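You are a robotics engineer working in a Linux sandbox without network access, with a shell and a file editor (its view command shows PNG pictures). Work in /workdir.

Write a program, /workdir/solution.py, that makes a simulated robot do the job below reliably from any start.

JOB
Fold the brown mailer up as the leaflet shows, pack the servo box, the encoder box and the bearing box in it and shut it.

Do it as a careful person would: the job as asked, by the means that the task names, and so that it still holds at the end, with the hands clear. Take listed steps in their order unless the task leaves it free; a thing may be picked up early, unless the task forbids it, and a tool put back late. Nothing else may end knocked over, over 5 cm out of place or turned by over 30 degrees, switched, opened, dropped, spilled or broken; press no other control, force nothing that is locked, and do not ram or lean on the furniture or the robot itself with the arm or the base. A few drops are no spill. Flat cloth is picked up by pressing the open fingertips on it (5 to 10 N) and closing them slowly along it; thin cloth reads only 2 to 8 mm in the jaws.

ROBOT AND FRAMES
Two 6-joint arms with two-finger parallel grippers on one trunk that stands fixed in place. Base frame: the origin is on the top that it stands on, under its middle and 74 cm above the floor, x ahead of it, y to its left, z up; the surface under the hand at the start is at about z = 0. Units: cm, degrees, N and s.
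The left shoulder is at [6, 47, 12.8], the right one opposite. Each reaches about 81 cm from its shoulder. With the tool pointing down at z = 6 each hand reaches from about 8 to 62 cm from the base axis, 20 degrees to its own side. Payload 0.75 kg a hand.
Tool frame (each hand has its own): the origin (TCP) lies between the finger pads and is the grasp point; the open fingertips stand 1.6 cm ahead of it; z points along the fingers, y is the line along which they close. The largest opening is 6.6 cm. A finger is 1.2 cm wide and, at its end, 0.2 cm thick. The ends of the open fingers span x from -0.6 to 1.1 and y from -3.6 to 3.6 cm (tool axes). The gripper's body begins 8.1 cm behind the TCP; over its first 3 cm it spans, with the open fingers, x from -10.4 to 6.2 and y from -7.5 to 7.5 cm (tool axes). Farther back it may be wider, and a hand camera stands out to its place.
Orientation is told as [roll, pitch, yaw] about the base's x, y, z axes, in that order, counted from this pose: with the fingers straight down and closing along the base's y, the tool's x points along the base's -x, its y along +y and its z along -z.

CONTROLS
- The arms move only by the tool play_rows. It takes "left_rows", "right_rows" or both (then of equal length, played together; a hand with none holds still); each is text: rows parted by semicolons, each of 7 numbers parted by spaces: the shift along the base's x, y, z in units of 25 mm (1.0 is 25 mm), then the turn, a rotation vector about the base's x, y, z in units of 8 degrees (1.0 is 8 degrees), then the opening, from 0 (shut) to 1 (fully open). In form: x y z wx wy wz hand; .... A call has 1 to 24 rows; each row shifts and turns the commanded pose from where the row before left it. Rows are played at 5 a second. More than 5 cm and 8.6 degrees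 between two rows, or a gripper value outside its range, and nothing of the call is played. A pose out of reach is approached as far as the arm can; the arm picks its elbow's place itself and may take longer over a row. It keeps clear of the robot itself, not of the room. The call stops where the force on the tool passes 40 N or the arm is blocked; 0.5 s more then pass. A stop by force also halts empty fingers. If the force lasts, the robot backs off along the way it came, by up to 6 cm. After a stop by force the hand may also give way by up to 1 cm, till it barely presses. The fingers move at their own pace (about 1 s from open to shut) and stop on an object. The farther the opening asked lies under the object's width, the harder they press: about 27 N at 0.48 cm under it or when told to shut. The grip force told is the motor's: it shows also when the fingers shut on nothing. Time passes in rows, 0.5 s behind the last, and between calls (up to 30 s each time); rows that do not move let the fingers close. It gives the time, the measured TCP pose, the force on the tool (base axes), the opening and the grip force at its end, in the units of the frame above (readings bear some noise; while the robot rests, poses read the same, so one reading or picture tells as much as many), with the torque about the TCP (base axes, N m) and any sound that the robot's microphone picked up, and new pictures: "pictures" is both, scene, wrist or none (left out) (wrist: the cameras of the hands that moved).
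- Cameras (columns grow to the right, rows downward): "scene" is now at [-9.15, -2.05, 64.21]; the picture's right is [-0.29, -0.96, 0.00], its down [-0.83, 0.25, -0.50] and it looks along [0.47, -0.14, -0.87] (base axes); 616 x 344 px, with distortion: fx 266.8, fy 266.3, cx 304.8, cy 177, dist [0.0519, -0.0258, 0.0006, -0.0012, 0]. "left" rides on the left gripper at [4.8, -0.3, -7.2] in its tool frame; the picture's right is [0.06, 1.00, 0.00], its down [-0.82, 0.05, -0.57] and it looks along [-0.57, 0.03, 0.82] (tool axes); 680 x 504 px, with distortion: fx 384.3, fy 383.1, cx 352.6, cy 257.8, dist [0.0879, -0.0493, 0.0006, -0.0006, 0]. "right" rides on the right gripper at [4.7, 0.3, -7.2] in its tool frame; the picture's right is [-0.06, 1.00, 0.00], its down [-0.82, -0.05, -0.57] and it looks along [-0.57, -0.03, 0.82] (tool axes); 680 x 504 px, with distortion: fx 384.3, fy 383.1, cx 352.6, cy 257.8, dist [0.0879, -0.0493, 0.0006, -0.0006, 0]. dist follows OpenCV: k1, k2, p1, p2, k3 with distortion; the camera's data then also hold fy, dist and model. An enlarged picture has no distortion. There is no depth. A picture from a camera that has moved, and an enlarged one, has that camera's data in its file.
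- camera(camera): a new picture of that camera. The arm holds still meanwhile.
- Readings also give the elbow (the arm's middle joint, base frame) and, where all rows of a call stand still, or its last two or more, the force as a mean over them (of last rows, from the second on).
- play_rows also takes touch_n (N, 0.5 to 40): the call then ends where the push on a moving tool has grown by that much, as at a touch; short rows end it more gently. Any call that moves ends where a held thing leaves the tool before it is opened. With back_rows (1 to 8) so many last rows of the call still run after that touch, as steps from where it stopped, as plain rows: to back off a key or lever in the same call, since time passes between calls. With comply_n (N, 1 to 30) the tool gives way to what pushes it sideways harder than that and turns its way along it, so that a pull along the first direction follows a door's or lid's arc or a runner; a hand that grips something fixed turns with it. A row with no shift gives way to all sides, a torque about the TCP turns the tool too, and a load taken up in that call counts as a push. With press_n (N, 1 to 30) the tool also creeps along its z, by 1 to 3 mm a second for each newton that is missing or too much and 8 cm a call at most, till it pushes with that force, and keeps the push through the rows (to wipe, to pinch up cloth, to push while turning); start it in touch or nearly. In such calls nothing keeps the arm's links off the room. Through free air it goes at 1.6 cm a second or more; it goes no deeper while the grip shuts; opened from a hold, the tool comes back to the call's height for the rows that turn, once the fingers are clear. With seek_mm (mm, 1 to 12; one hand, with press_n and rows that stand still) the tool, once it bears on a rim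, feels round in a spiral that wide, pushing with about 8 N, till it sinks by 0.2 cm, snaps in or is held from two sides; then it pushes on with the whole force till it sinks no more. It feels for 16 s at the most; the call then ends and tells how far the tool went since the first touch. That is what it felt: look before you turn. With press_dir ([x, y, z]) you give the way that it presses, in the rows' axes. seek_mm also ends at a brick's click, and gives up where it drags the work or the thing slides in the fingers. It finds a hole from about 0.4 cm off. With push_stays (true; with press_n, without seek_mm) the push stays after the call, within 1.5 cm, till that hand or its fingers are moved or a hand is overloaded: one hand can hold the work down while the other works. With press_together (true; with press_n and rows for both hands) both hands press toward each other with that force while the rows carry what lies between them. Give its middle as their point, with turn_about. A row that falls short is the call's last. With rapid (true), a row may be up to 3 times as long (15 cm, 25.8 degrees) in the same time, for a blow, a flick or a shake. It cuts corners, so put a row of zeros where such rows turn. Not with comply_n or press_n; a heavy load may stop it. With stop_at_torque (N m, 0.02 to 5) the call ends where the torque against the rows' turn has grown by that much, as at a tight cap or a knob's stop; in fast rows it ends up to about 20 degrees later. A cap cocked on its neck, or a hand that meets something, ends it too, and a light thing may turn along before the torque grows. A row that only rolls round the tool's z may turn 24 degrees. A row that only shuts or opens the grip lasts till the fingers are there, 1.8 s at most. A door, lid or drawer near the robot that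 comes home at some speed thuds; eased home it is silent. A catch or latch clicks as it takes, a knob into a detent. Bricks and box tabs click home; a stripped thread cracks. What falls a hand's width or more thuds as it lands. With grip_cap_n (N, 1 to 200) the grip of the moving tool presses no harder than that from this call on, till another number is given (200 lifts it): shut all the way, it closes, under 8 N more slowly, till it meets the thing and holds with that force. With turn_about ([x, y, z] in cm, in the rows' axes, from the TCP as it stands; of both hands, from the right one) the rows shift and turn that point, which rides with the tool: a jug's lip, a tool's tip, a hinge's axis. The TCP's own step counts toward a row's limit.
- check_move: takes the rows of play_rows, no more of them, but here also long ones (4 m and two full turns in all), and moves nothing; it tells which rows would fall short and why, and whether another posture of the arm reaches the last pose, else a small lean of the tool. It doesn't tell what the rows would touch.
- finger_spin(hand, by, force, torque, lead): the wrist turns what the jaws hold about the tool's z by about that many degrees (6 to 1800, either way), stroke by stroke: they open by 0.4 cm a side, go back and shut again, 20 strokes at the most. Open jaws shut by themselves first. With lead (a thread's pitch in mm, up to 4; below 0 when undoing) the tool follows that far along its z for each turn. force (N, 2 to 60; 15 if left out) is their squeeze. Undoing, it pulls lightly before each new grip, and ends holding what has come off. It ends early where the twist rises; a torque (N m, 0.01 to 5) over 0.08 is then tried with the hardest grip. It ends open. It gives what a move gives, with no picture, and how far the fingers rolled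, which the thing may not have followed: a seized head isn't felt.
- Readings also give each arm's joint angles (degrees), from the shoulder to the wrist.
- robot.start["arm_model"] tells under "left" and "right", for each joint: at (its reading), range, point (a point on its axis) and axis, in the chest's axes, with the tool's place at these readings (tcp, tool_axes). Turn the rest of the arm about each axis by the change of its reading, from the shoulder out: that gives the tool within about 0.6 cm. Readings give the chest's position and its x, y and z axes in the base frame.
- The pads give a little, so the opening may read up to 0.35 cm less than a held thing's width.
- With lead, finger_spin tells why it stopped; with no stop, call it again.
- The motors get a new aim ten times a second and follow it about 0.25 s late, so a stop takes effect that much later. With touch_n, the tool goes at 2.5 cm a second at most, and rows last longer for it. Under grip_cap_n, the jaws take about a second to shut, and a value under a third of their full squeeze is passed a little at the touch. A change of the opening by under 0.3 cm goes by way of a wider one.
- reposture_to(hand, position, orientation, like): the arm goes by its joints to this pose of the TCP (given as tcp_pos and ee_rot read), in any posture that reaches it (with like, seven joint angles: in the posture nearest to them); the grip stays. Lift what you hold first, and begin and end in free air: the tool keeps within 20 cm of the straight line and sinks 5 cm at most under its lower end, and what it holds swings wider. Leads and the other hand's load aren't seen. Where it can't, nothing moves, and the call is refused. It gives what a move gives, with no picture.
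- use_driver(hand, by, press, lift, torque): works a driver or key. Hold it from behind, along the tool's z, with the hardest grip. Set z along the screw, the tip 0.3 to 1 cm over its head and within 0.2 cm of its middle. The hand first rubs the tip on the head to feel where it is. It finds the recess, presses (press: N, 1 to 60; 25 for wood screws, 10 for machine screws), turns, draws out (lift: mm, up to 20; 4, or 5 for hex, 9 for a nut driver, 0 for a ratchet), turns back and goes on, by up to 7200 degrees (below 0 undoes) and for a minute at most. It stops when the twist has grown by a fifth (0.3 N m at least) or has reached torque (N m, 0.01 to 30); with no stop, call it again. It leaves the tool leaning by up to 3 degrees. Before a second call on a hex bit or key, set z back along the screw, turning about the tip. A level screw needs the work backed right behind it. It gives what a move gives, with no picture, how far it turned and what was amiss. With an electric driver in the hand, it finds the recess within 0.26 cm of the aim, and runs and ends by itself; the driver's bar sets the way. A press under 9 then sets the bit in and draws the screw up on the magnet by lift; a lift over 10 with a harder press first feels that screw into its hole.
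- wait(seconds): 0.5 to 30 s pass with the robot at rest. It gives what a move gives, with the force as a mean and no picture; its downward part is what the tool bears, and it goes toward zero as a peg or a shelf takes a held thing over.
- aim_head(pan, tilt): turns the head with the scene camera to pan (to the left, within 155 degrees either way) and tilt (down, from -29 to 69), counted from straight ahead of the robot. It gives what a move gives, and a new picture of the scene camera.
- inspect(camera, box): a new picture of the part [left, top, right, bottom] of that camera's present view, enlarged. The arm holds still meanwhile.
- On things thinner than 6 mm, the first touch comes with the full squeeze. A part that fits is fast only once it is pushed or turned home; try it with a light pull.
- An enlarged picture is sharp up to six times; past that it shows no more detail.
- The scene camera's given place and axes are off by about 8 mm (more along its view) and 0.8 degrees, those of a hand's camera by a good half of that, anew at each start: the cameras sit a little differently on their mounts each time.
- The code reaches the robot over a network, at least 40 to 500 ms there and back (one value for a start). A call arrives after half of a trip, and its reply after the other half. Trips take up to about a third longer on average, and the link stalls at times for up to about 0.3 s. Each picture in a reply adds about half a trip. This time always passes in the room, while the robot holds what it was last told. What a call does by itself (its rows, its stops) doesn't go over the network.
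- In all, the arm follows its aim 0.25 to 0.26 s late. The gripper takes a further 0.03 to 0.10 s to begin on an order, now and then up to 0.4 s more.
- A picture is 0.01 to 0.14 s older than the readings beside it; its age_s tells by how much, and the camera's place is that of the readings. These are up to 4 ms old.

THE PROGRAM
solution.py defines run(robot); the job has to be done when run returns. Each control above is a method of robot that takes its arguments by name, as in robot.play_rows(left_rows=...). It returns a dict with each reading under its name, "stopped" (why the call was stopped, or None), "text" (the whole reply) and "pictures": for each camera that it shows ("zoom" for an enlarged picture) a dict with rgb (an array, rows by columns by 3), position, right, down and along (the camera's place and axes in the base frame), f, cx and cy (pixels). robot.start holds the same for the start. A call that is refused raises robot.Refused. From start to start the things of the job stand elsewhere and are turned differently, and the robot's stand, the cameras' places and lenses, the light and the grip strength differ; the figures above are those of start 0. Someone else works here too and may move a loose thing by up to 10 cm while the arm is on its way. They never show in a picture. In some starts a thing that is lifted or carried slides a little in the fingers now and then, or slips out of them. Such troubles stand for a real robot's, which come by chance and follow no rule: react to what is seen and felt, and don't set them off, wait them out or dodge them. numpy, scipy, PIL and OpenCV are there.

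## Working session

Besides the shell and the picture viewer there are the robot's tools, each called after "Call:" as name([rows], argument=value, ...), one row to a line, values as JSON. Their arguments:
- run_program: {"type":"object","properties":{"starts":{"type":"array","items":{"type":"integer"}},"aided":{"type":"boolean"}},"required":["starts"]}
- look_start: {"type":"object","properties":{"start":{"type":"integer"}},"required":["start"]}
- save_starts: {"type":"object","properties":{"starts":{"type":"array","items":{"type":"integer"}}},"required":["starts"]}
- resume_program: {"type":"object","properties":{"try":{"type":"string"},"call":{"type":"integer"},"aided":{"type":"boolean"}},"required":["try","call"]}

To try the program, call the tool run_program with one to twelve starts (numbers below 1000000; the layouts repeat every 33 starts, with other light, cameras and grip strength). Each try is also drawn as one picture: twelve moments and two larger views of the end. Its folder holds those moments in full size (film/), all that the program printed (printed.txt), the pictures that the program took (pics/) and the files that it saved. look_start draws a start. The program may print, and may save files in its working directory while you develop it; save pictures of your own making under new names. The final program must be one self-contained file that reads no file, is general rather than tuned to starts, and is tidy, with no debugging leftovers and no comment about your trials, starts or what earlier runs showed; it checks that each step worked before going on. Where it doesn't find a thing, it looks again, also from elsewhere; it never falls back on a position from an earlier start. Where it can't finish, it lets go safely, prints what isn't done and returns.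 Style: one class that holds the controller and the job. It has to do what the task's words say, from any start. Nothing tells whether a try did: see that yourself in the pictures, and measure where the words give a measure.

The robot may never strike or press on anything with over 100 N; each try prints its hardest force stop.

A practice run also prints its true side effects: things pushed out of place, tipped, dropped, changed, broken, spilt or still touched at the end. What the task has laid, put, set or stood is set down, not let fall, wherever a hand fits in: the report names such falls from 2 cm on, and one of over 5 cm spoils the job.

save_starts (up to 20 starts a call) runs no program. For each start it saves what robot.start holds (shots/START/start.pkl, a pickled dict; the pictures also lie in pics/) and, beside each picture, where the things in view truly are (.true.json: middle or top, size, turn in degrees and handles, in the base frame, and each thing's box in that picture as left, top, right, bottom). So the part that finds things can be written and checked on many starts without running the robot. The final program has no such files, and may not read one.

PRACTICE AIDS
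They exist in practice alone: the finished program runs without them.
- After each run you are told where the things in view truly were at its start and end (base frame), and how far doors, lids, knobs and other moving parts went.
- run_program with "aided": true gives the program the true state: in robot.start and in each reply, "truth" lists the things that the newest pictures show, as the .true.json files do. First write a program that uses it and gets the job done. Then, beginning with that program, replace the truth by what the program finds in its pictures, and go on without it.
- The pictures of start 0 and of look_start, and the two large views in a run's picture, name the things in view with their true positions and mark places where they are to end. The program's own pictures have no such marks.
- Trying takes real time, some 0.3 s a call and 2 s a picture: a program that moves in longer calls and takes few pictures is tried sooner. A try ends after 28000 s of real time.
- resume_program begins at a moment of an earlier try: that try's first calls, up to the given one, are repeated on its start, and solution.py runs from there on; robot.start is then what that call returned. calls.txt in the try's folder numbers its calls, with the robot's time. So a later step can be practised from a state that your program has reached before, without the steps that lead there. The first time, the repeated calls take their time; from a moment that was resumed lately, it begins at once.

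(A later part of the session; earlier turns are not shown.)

```bash
cd /workdir && wc -l src/* && ls
```

```text
  125 src/00_head.py
  100 src/10_model.py
   82 src/15_vision.py
  268 src/20_motion.py
  318 src/30_sight.py
  536 src/40_skills.py
  189 src/50_boxes.py
    4 src/90_run.py
 1622 total
dev
old
pics
runs
shots
solution.py
src
start0
tools
view
```

```bash
cd /workdir && cat src/00_head.py src/10_model.py src/15_vision.py
```

```text
"""Folds a roll-end mailer from its flat blank, packs three small boxes in it and shuts it.

Flat card offers the fingers no edge to get under, so each panel is first brought over the table's
front edge. Creases spring back, so each is folded well past square and held, while the other hand
pins the mailer down. The mailer is followed in the pictures with a model of its hinged panels.

Units are cm and degrees. The mailer's own frame has its origin in the middle of the floor,
x toward the front wall (the one with the notch) and z up.
"""
import re
from types import SimpleNamespace

import cv2
import numpy as np
from scipy.optimize import least_squares
from scipy.spatial.distance import cdist
from scipy.spatial.transform import Rotation

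HANDS = ("left", "right")
OTHER = {"left": "right", "right": "left"}
JOINTS = [0, 1, 3, 4, 5, 6]
FULL_OPENING = 6.6
TIP = 1.6
X, Y, Z = np.eye(3)
DOWN = [0, 0, -1]
MAST, BASE = 4.0, 15.2
REACH_PER_DEGREE = np.array([0.8, 0.8, 0.7, 0.3, 0.4, 0.2])
FOLDED = np.array([180, 180, 160, 180, 180, 180])

# How far each joint trails its aim: dead band, its growth with the weight's torque, and sag.
DEAD_BAND = np.array([0.2, 0.42, 0.45, 0.32, 0.3, 0.32])
DEAD_BAND_PER_NM = np.array([0, 0.12, 0, 0, 0, 0])
SAG_PER_NM = np.array([0, 0.22, 0.08, 0.66, 0.3, 0])


def vec(*values):
    return np.array(values, float)


def unit(v):
    v = np.asarray(v, float)
    return v / np.linalg.norm(v)


def cos(degrees):
    return np.cos(np.radians(degrees))


def sin(degrees):
    return np.sin(np.radians(degrees))


def between(value, *rows):
    """Interpolates the other columns of a table by its first."""
    table = np.array(rows, float)
    return [np.interp(value, table[:, 0], column) for column in table.T[1:]]


def steps(start, end, size):
    """Even steps of about a given size that lead from a start, which is left out, to an end."""
    return np.linspace(start, end, max(int(round(abs(end - start) / size)), 1) + 1)[1:]


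def skew(v):
    return np.array([[0, -v[2], v[1]], [v[2], 0, -v[0]], [-v[1], v[0], 0]])


def turn(axis, degrees):
    """Rotation matrix about a unit axis."""
    k = skew(axis)
    return np.eye(3) + sin(degrees) * k + (1 - cos(degrees)) * k @ k


def from_rotvec(degrees):
    return Rotation.from_rotvec(degrees, degrees=True).as_matrix()


def to_rotvec(matrix):
    return Rotation.from_matrix(matrix).as_rotvec(degrees=True)


def tool_axes(along, closing):
    """Tool orientation with the fingers along one direction and closing along another."""
    z = unit(along)
    y = unit(closing - z * np.dot(closing, z))
    return np.column_stack([np.cross(y, z), y, z])


def read_axes(roll_pitch_yaw):
    return Rotation.from_euler("xyz", roll_pitch_yaw, degrees=True).as_matrix() @ np.diag([-1.0, 1, -1])


def forward(arm, q):
    """TCP, tool axes, joint points and joint axes of an arm at the joint angles q."""
    rot, shift = np.eye(3), np.zeros(3)
    points, axes = np.empty((6, 3)), np.empty((6, 3))
    for i in range(6):
        points[i], axes[i] = rot @ arm.points[i] + shift, rot @ arm.axes[i]
        rot = rot @ turn(arm.axes[i], q[i] - arm.at[i])
        shift = points[i] - rot @ arm.points[i]
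    return rot @ arm.tcp + shift, rot @ arm.tool, points, axes


def inverse(arm, tcp, tool, q):
    """Joint angles near q that bring the TCP to a pose, and what is left of the error."""
    q = np.array(q, float)
    for _ in range(40):
        place, rot, points, axes = forward(arm, q)
        error = np.r_[tcp - place, 20 * np.radians(to_rotvec(tool @ rot.T))]
        if np.linalg.norm(error) < 2e-3:
            break
        jac = np.vstack([np.cross(axes, place - points).T, 20 * axes.T])
        step = np.degrees(jac.T @ np.linalg.solve(jac @ jac.T + 0.01 * np.eye(6), error))
        q += step / max(1, np.abs(step).max() / 20)
    return q, np.linalg.norm(error)


def weight_torque(arm, q):
    """Torque (N m) of the arm's own weight about each joint."""
    tcp, tool, points, axes = forward(arm, q)
    torque = np.zeros(6)
    for centre, mass, count in ((points[2], 0.8, 2), (points[4], 0.6, 3), (tcp - 12 * tool[:, 2], 0.7, 6)):
        lever = centre - points[:count]
        torque[:count] += 0.0981 * mass * (lever[:, 0] * axes[:count, 1] - lever[:, 1] * axes[:count, 0])
    return torque
CARD = 0.3
WALL_X, EAR_Y, SIDE_Y, TOP_Y, INNER_Y, END_Y = 6.65, 10.5, 10.82, 18.15, 18.81, 25.9
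FRONT_X, LID_X, TUCK_X, WING_Y = 13.9, -14.0, -26.85, 9.67
SIDES = {"left": 1, "right": -1}
WALLS = ("back", "front")
PACKING_PLACE = (23, -3, 0)
PARKING_PLACES = [(28, 52), (28, 42.5), (20, 56), (28, -52), (20, -56)]
BOXES = {"servo box": SimpleNamespace(colour="blue", length=6.2, width=4.4, height=1.7, slot=-5.2, lean=-7),
         "encoder box": SimpleNamespace(colour="green", length=7.0, width=4.0, height=1.6, slot=0.3, lean=-5),
         "bearing box": SimpleNamespace(colour="red", length=5.6, width=3.4, height=1.6, slot=5.5, lean=7)}


def blank_panels():
    """The panels of the flat blank: parent, a point of the crease, the way out from it, and outline."""
    def mirrored(half):
        return half + [(x, -y) for x, y in half[::-1]]

    def across(half):
        return half + [(-x, y) for x, y in half[::-1]]

    notch = [(FRONT_X - 1.05 * cos(a), 1.05 * sin(a)) for a in (15, 50, 90)]
    panels = {
        "floor": (None, (0, 0), (1, 0), mirrored([(WALL_X, SIDE_Y), (-WALL_X, SIDE_Y)])),
        "front": ("floor", (WALL_X, 0), (1, 0), mirrored(notch + [(FRONT_X, EAR_Y), (WALL_X, EAR_Y)])),
        "back": ("floor", (-WALL_X, 0), (-1, 0), mirrored([(-WALL_X, EAR_Y), (LID_X, EAR_Y)])),
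        "lid": ("back", (LID_X, 0), (-1, 0), mirrored([(LID_X, WING_Y), (TUCK_X, WING_Y)])),
        "tuck": ("lid", (TUCK_X, 0), (-1, 0),
                 mirrored([(TUCK_X, 9.25), (-31.6, 9.25), (-32.6, 8.98), (-33.33, 8.25), (-33.6, 7.25)]))}
    ear = [(13.72, EAR_Y), (13.55, 14.25), (12.15, 16.75), (7.35, 16.75), (6.95, 16.35), (6.95, EAR_Y)]
    wing = [(-14.2, WING_Y), (-14.4, 11.2), (-15.3, 12.6), (-17.0, 14.2), (-19.9, 16.1), (-24.2, 16.1), (-26.3, WING_Y)]
    tabs = [(6.35, INNER_Y), (6.1, END_Y), (4.75, END_Y), (4.6, 26.15), (2.4, 26.15), (2.25, END_Y)]
    for side, sign in SIDES.items():
        for name, parent, crease, outline in (
                ("front ear", "front", EAR_Y, ear), ("back ear", "back", EAR_Y, [(-x, y) for x, y in ear]),
                ("wing", "lid", WING_Y, wing), ("outer", "floor", SIDE_Y, across([(6.8, SIDE_Y), (6.8, TOP_Y)])),
                ("top", f"{side} outer", TOP_Y, across([(6.35, TOP_Y), (6.35, INNER_Y)])),
                ("inner", f"{side} top", INNER_Y, across(tabs))):
            panels[f"{side} {name}"] = (parent, (0, sign * crease), (0, sign), [(x, sign * y) for x, y in outline])
    return {name: SimpleNamespace(parent=parent, crease=vec(*crease, 0), axis=np.cross(vec(*way, 0), Z),
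                                  outline=np.array(outline, float))
            for name, (parent, crease, way, outline) in panels.items()}


PANELS = blank_panels()


def panel_pose(state, name):
    """Rotation and shift that take a panel's middle plane from the flat blank to where it is.

    A state holds the floor's place under "x", "y" and "yaw", and each crease's angle under its panel's name.
    """
    return panel_poses(state)[name]


def panel_poses(state):
    poses = {"floor": (turn(Z, state["yaw"]), vec(state["x"], state["y"], CARD / 2))}
    for name, panel in PANELS.items():
        if panel.parent:
            rot, shift = poses[panel.parent]
            folded = rot @ turn(panel.axis, state[name])
            poses[name] = folded, shift + (rot - folded) @ panel.crease
    return poses


def stacked_poses(state):
    return tuple(np.array(part) for part in zip(*panel_poses(state).values()))


def on_panel(state, name, x, y, inside=0.0):
    """Base-frame place of a point of the flat blank, a given distance to the inside of its panel."""
    rot, shift = panel_pose(state, name)
    return shift + rot @ vec(x, y, inside)


def leaning(shaft, housing):
    """Tool axes with the wrist in one direction from the fingertips and the bulky housing toward another."""
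    return tool_axes(-unit(shaft), np.cross(shaft, housing))


def hand_spheres():
    """Spheres that cover a hand: place in tool axes from the fingertips, radius, and share of the opening."""
    spheres = [(4.7, 0, -10.2, 1.5, 0), (-9.5, 0, -12.6, 2.3, 0), (-9.7, 0, -14.8, 2.4, 0), (-6, 0, -14, 2.2, 0)]
    spheres += [(-0.5, 0, -back, 3.6, 0) for back in (14, 17.5, 21.5)]
    for x in (-1, 1):
        spheres += [(1.3 * x, y, -11, 1.6, 0) for y in np.linspace(-6.3, 6.3, 6)]
        spheres += [(x * (0.4 + 0.12 * back), y * (0.1 + 0.2 * back), -back, 0.2 + 0.12 * back, y / 2)
                    for y in (-1, 1) for back in (0.2, 1.2, 2.4, 3.8, 5.4, 7.2, 9)]
    return np.array(spheres)


HAND = hand_spheres()
LOAD = np.array([(x, y, -0.3, 1.4, 0) for x in (0, -2.4, 2.4) for y in (-1.1, 1.1)])


def arm_spheres(arm, q, opening):
    """Centres and radii of spheres that cover an arm from its fingertips up to its elbow."""
    tcp, tool, points, _ = forward(arm, q + arm.offsets)
    spheres = np.vstack([HAND, LOAD]) if arm.loaded else HAND
    centres = tcp + (spheres[:, :3] + np.outer(spheres[:, 4], opening * Y) + TIP * Z) @ tool.T
    return np.vstack([centres, np.linspace(points[4], points[2], 7)[1:]]), np.r_[spheres[:, 3], [3.5] * 6]


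def blank_layout():
    """A map of the flat blank, in cells of 1 mm, that tells which panel lies where."""
    cells = np.full((800, 800), -1, np.int16)
    for number, panel in enumerate(PANELS.values()):
        cv2.fillPoly(cells, [np.round(10 * panel.outline + 400).astype(np.int32)], number)
    return cells


def rim_samples():
    """Points along the rims of all panels: the panel's number, the place, and the way out of the panel."""
    samples = []
    for number, panel in enumerate(PANELS.values()):
        winding = np.sign(cv2.contourArea(panel.outline.astype(np.float32), oriented=True))
        for a, b in zip(panel.outline, np.roll(panel.outline, -1, axis=0)):
            count = int(np.linalg.norm(b - a) / 0.45)
            for share in (np.arange(count) + 1) / (count + 1):
                samples.append((number, *(a + share * (b - a)), 0, *(winding * np.cross(unit([*(b - a), 0]), Z))))
    samples = np.array(samples)
    return samples[:, 0].astype(int), samples[:, 1:4], samples[:, 4:]


LAYOUT = blank_layout()
RIM_PANEL, RIM_PLACE, RIM_OUT = rim_samples()


def dot(a, b):
    return (a * b).sum(-1)


def turned(rots, vectors):
    return np.einsum("nij,nj->ni", rots, vectors)


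def first_hit(eye, targets, rots, shifts):
    """For rays from the eye through targets: the share of the way at which they meet card, and which panel."""
    origins = np.einsum("pij,pi->pj", rots, eye - shifts)[:, None]
    rays = (targets - eye) @ rots
    share = -origins[..., 2] / np.where(np.abs(rays[..., 2]) < 1e-9, 1e-9, rays[..., 2])
    cells = np.clip(10 * (origins + share[..., None] * rays) + 400.5, 0, 799).astype(int)
    met = (LAYOUT[cells[..., 1], cells[..., 0]] == np.arange(len(rots))[:, None]) & (share > 0)
    share = np.where(met, share, np.inf)
    return share.min(0), share.argmin(0)


def behind(eye, targets, centres, radii):
    """Which targets are hidden from the eye by spheres."""
    centres = centres - eye
    outside = np.linalg.norm(centres, axis=1) > radii + 1.5
    centres, radii = centres[outside], radii[outside]
    lengths = np.linalg.norm(targets - eye, axis=1)[:, None]
    along = (targets - eye) @ centres.T / lengths
    nearest = np.clip(along, 0, lengths)
    return (dot(centres, centres) - 2 * along * nearest + nearest ** 2 < radii ** 2).any(1)


def sample(image, pixels):
    pixels = pixels.astype(np.float32)
    return cv2.remap(image, pixels[..., 0], pixels[..., 1], cv2.INTER_LINEAR, borderMode=cv2.BORDER_REPLICATE)


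def colour_maps(rgb):
    """Brightness and the strength of each colour that matters, on a log scale and free of the colour cast."""
    logs = np.log(cv2.GaussianBlur(rgb.astype(np.float32), (0, 0), 0.7) + 10)
    light = logs.mean(2)
    tints = logs - light[..., None]
    greys = tints[(np.abs(tints).max(2) < 0.2) & (light > 3.6)]
    red, green, blue = np.moveaxis(logs - (np.median(greys, axis=0) if len(greys) > 3000 else 0), 2, 0)
    return {"light": light, "warmth": np.exp(red) - np.exp(blue),
            "brown": np.clip(red - blue - 0.7 * np.abs(red + blue - 2 * green), -0.1, 0.55),
            "red": red - green - np.abs(green - blue), "green": green - np.maximum(red, blue),
            "blue": blue - (red + green) / 2 - np.maximum(red - green, 0)}


def label_template(length, width, cell):
    """Brightness and colour of a small box's top with a margin round it: a coloured band beside a white one."""
    y, x = np.meshgrid(*(np.arange(-round(size / 2 / cell) - 5, round(size / 2 / cell) + 6) * cell
                         for size in (width, length)), indexing="ij")
    top = np.clip((length / 2 - np.abs(x)) / cell + 0.5, 0, 1) * np.clip((width / 2 - np.abs(y)) / cell + 0.5, 0, 1)
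    band = top * np.clip((y + 0.06 * width) / cell + 0.5, 0, 1)
    return (top - 0.5 * band).astype(np.float32), band.astype(np.float32)
```

```bash
cd /workdir && cat src/20_motion.py
```

```text
class MailerJob:
    """The controller of both arms and the job that it does with them."""

    def __init__(self, robot):
        self.robot = robot
        self.reply = robot.start
        self.arms = {hand: self.describe_arm(hand) for hand in HANDS}
        self.mounts = {camera: np.zeros(6) for camera in (*HANDS, "scene")}
        self.state = dict.fromkeys([*PANELS, "x", "y", "yaw"], 0.0)
        self.edge = 45.0
        self.clicks = 0
        self.locked, self.packed = set(), set()
        self.cameras = {hand: self.view(hand, robot.start["pictures"][hand]) for hand in HANDS}
        self.overview = None

    # ---------------------------------------------------------------- readings

    def describe_arm(self, hand):
        start = self.robot.start
        model, chest = start["arm_model"][hand], np.array(start["chest position"])
        axes = np.array(model["axis"])[JOINTS]
        arm = SimpleNamespace(
            at=np.array(model["at"])[JOINTS], limits=np.array(model["range"])[JOINTS],
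            points=np.array(model["point"])[JOINTS] + chest, axes=axes / np.linalg.norm(axes, axis=1)[:, None],
            tcp=np.array(model["tcp"]) + chest, tool=Rotation.from_matrix(np.array(model["tool_axes"]).T).as_matrix(),
            offsets=np.zeros(6), opening=start[hand + "_opening"], trust=0.0, loaded=False, pressing=False, pin=None)
        arm.q = arm.at.copy()
        arm.aim = arm.q - SAG_PER_NM * weight_torque(arm, arm.q)
        arm.asked = min(arm.opening, FULL_OPENING)
        arm.goal = arm.q.copy()
        return arm

    def call(self, name, **args):
        """Calls a control and takes in the readings that come back."""
        try:
            reply = getattr(self.robot, name)(**args)
        except self.robot.Refused as refusal:
            raise RuntimeError(f"{name} was refused: {refusal}") from refusal
        self.clicks += str(reply.get("heard")).count("click")
        if "left_tcp_pos" in reply:
            self.reply = reply
            for hand, arm in self.arms.items():
                q = np.array(reply[hand + "_joint angles"])[JOINTS]
                exact, _ = inverse(arm, np.array(reply[hand + "_tcp_pos"]), read_axes(reply[hand + "_ee_rot"]), q)
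                arm.q = exact if np.abs(exact - q).max() < 0.5 else q
                arm.opening = reply[hand + "_opening"]
        return reply

    def pose(self, hand):
        """Where the middle of the fingertips truly is, and the tool's axes."""
        arm = self.arms[hand]
        tcp, tool = forward(arm, arm.q + arm.offsets)[:2]
        return tcp + TIP * tool[:, 2], tool

    def goal(self, hand):
        """The fingertips' pose that the last move was meant to end in."""
        arm = self.arms[hand]
        tcp, tool = forward(arm, arm.goal + arm.offsets)[:2]
        return tcp + TIP * tool[:, 2], tool

    # ---------------------------------------------------------------- motion

    def line(self, hand, poses, step=2.5):
        """Joint path (with openings) along straight lines through poses (tip, axes, opening)."""
        arm = self.arms[hand]
        (tip, tool), opening, q = self.goal(hand), arm.asked, arm.goal + arm.offsets
        path = []
        for pose in poses:
            to_tip, to_tool, to_opening = (tuple(pose) + (None, None))[:3]
            to_tip = tip if to_tip is None else np.asarray(to_tip, float)
            to_tool = tool if to_tool is None else to_tool
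            opening = opening if to_opening is None else to_opening
            swing = to_rotvec(to_tool @ tool.T)
            count = int(np.ceil(max(np.linalg.norm(to_tip - tip) / step, np.linalg.norm(swing) / 5, 1e-9)))
            for share in np.arange(1, count + 1) / count:
                axes = from_rotvec(swing * share) @ tool
                q, error = inverse(arm, tip + (to_tip - tip) * share - TIP * axes[:, 2], axes, q)
                if error > 0.3 or np.any(np.abs(q - arm.offsets - arm.limits.mean(1)) > np.ptp(arm.limits, axis=1) / 2):
                    raise RuntimeError(f"the {hand} hand cannot reach {np.round(to_tip, 1)}")
                path.append((q - arm.offsets, opening))
            tip, tool = to_tip, to_tool
        return path

    def posture(self, hand, tip, tool, bend=1):
        """Joint angles that bring the fingertips to a pose, with the wrist bent down (1) or up (-1)."""
        arm = self.arms[hand]
        for roll in (0, 90, -90):
            q, error = inverse(arm, tip - TIP * tool[:, 2], tool, arm.at * vec(1, 1, 1, 0, 1, 0) + vec(0, 0, 0, roll, 0, 0))
            if sin(q[4]) * bend < 0:
                q[3:] = q[3] + 180, -q[4], q[5] + 180
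            q = (q - arm.offsets + 180) % 360 - 180
            if error < 0.05 and np.all((arm.limits[:, 0] < q) & (q < arm.limits[:, 1])):
                return q
        raise RuntimeError(f"the {hand} hand cannot reach {np.round(tip, 1)}")

    def swing(self, hand, corners, opening):
        """Joint path on which all joints turn evenly from one set of angles to the next."""
        arm, path = self.arms[hand], []
        for start, end in zip(corners, corners[1:]):
            poses = [forward(arm, q)[:2] for q in np.linspace(start, end, 11)]
            pace = max(max(np.linalg.norm(b[0] - a[0]) / 3.5, np.linalg.norm(to_rotvec(b[1] @ a[1].T)) / 6.5)
                       for a, b in zip(poses, poses[1:]))
            count = int(np.ceil(max(10 * pace, np.abs(end - start).max() / 9, 1)))
            path += [(q, opening) for q in np.linspace(start, end, count + 1)[1:]]
        return path

    def room(self, hand, opening):
        """A function that tells how far an arm at given joint angles is from everything else."""
        arm, other = self.arms[hand], self.arms[OTHER[hand]]
        rots, shifts = stacked_poses(self.state)
        lows, highs = (np.array([np.r_[pick(panel.outline, axis=0), 0] for panel in PANELS.values()])[:, None]
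                       for pick in (np.min, np.max))
        others, other_radii = arm_spheres(other, other.q, other.opening)

        def clearance(q):
            centres, radii = arm_spheres(arm, q, opening)
            local = (centres - shifts[:, None]) @ rots
            card = np.linalg.norm(local - np.clip(local, lows, highs), axis=2).min(0) - CARD / 2
            table = np.hypot(np.maximum(centres[:, 0] - self.edge, 0), np.maximum(centres[:, 2] - 1, 0))
            mast = np.hypot(centres[:, 0], centres[:, 1]) - MAST
            base = np.linalg.norm(centres - arm.points[1] * vec(1, 1, 0), axis=1) - BASE
            hands = (cdist(centres, others) - other_radii).min(1)
            overhang = centres[len(HAND), 0] + 2 - self.edge if arm.loaded else -np.inf
            return min((np.min([card, table, mast, base, hands], axis=0) - radii).min(), -overhang)
        return clearance

    def route(self, hand, end, opening):
        """Corners of a short way by the joints to the given angles that keeps clear of everything."""
        arm = self.arms[hand]
        start, clearance = arm.goal, self.room(hand, max(opening, arm.opening))
        ends = [(q, clearance(q)) for q in (start, end)]

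        def length(corners):
            return np.linalg.norm(np.diff(corners, axis=0) * REACH_PER_DEGREE, axis=1).sum()

        def is_clear(a, b):
            count = int(length([a, b]) / 1.2) + 2
            for share in (0.5 + 0.618 * np.arange(count)) % 1:
                q = a + (b - a) * share
                needed = min([1.6] + [gap - 0.15 + 0.1 * length([q, at]) for at, gap in ends])
                if clearance(q) < needed or q[4] * np.sign(end[4]) < min(12, abs(start[4]), abs(end[4])):
                    return False
            return True

        random = np.random.default_rng(0)
        low, high = arm.limits[:, 0] + 3, np.minimum(arm.limits[:, 1] - 3, FOLDED)
        ways = [[start, end]]
        for spread in np.linspace(4, 30, 500):
            detour = spread * (random.normal(size=6) * vec(0.8, 0.6, 0.9, 0.6, 0.6, 0.6) - vec(0, 0.5, 0, 0, 0, 0))
            shares = random.choice([[0, 1], [0, 0], [1, 1], [0.5, 0.5], [0.2, 0.8]])
            ways.append([start, *(np.clip(start + (end - start) * share + detour, low, high) for share in set(shares)), end])
            ways[-1][1:-1] = sorted(ways[-1][1:-1], key=lambda q: length([start, q]))
        for corners in sorted(ways, key=length):
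            if all(is_clear(a, b) for a, b in zip(corners, corners[1:])):
                return corners
        raise RuntimeError(f"the {hand} hand finds no free way")

    def rows(self, arm, path):
        """Rows that make the arm follow a joint path, with its lag and sag made up for."""
        tcp, tool = forward(arm, arm.aim)[:2]
        last, rows = arm.q, []
        torque = weight_torque(arm, last)
        side = np.clip((arm.aim + SAG_PER_NM * torque - last) / (DEAD_BAND + DEAD_BAND_PER_NM * abs(torque)), -1, 1)
        for q, opening in path:
            torque = weight_torque(arm, q)
            side = np.clip(side + (q - last) / 0.06, -1, 1)
            aim = q + side * (DEAD_BAND + DEAD_BAND_PER_NM * abs(torque)) - SAG_PER_NM * torque
            to_tcp, to_tool = forward(arm, aim)[:2]
            shift, swing = to_tcp - tcp, to_rotvec(to_tool @ tool.T)
            excess = max(1, np.linalg.norm(shift) / 4.9, np.linalg.norm(swing) / 8.5)
            shift, swing = shift / excess, swing / excess
            tcp, tool, last = tcp + shift, from_rotvec(swing) @ tool, q
            rows.append(" ".join(f"{v:.4f}" for v in (*shift / 2.5, *swing / 8, opening / FULL_OPENING)))
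        arm.aim = inverse(arm, tcp, tool, aim)[0]
        arm.goal, arm.asked = path[-1]
        return ";".join(rows)

    def play(self, paths, free=False, **options):
        """Plays joint paths, one for each hand named. In free air, what an arm misses corrects its aim."""
        length = max(len(path) for path in paths.values())
        paths = {hand: path + path[-1:] * (length - len(path)) for hand, path in paths.items()}
        first = 0
        while first < length:
            before = {hand: self.arms[hand].q for hand in paths}
            rows = {hand + "_rows": self.rows(self.arms[hand], path[first:first + 24]) for hand, path in paths.items()}
            reply = self.call("play_rows", **rows, **options)
            if reply["stopped"]:
                for hand in HANDS:
                    self.rest(hand)
                    self.arms[hand].pin = None
                if "left the tool" not in reply["stopped"]:
                    raise RuntimeError(reply["stopped"])
                for hand in paths:
                    if self.arms[hand].loaded:
                        self.arms[hand].loaded = False
                        raise RuntimeError("the box has slipped from the fingers")
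                first += max(int(re.search(r"row (\d+)", reply["stopped"])[1]) - 1, 1)
                continue
            first += 24
            for hand in paths:
                arm, fell_short = self.arms[hand], any(key.startswith(hand + " hand out of reach") for key in reply)
                if fell_short and np.linalg.norm(self.pose(hand)[0] - self.goal(hand)[0]) > 2.5:
                    self.rest(hand)
                    raise RuntimeError(f"the {hand} hand falls short of its way")
                if free or fell_short:
                    moved = np.abs(arm.q - before[hand]) > 0.3
                    arm.aim += np.where(moved, (arm.q - arm.goal) * (1 - 0.7 * arm.trust), 0)
                    arm.trust = max(arm.trust, float(moved[:3].all()))

    def rest(self, hand):
        """Takes the place where an arm has come to rest as its goal."""
        arm = self.arms[hand]
        arm.aim = arm.q - SAG_PER_NM * weight_torque(arm, arm.q)
        arm.goal, arm.trust = arm.q.copy(), 0.0

    def go(self, hand, tip, tool, opening=None, bend=1):
        """Moves through free air to a pose. The wrist bends over to its other side far from everything."""
        arm = self.arms[hand]
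        end = self.posture(hand, np.asarray(tip, float), tool, bend)
        opening = arm.asked if opening is None else opening
        if end[4] * arm.q[4] < 0:
            before, after = (vec(25, -10, 115, 0, 35 * side, 0) for side in (-bend, bend))
            self.play({hand: self.swing(hand, self.route(hand, before, opening), opening)}, free=True)
            tcp, axes = forward(arm, after)[:2]
            angles = Rotation.from_matrix(axes @ np.diag([-1.0, 1, -1])).as_euler("xyz", degrees=True)
            self.call("reposture_to", hand=hand, position=tcp.tolist(), orientation=angles.tolist(),
                      like=np.insert(after, 2, 0).tolist())
            arm.aim, arm.goal, arm.trust = after, arm.q.copy(), 0.0
        self.play({hand: self.swing(hand, self.route(hand, end, opening), opening)}, free=True)

    def move(self, hand, *poses, step=2.5, free=False, **options):
        self.play({hand: self.line(hand, poses, step)}, free, **options)

    def ease(self, hand, tip, tool, opening):
        """How comfortable a pose is for an arm: above zero it is within reach, off its limits and clear."""
        arm = self.arms[hand]
        try:
            q = self.posture(hand, tip, tool)
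        except RuntimeError:
            return -np.inf
        stretch = np.linalg.norm(forward(arm, q)[2][4] - arm.points[1])
        spare = np.minimum(q - arm.limits[:, 0], np.minimum(arm.limits[:, 1], FOLDED + 4) - q).min()
        return min((56 - stretch) / 2, (q[4] - 15) / 5, spare / 5, self.room(hand, opening)(q) + 1.5)

    def back_out(self, hand, distance=9.0):
        """Takes the push off a hand and draws it back along its fingers, or else straight up."""
        arm = self.arms[hand]
        if arm.pressing:
            arm.pressing, arm.pin = False, None
            self.move(hand, *[(None,)] * 6, press_n=1, press_dir=DOWN)
            self.rest(hand)
            self.move(hand, (self.pose(hand)[0] + 1.5 * Z,), step=0.5, free=True)
        tip, tool = self.goal(hand)
        try:
            path = self.line(hand, [(tip - distance * tool[:, 2],)], 1.5)
        except RuntimeError:
            path = self.line(hand, [(tip + distance / 2 * Z,)], 1.5)
        self.play({hand: path}, free=True)

    def stand_by(self, hand):
        """Takes a hand to its own side of the table, out of the other's way and the camera's."""
        if self.arms[hand].pressing:
            self.back_out(hand)
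        tip = vec(28, 42 * SIDES[hand], 21)
        if np.linalg.norm(self.pose(hand)[0] - tip) > 3:
            self.go(hand, tip, leaning(Z, X))
```

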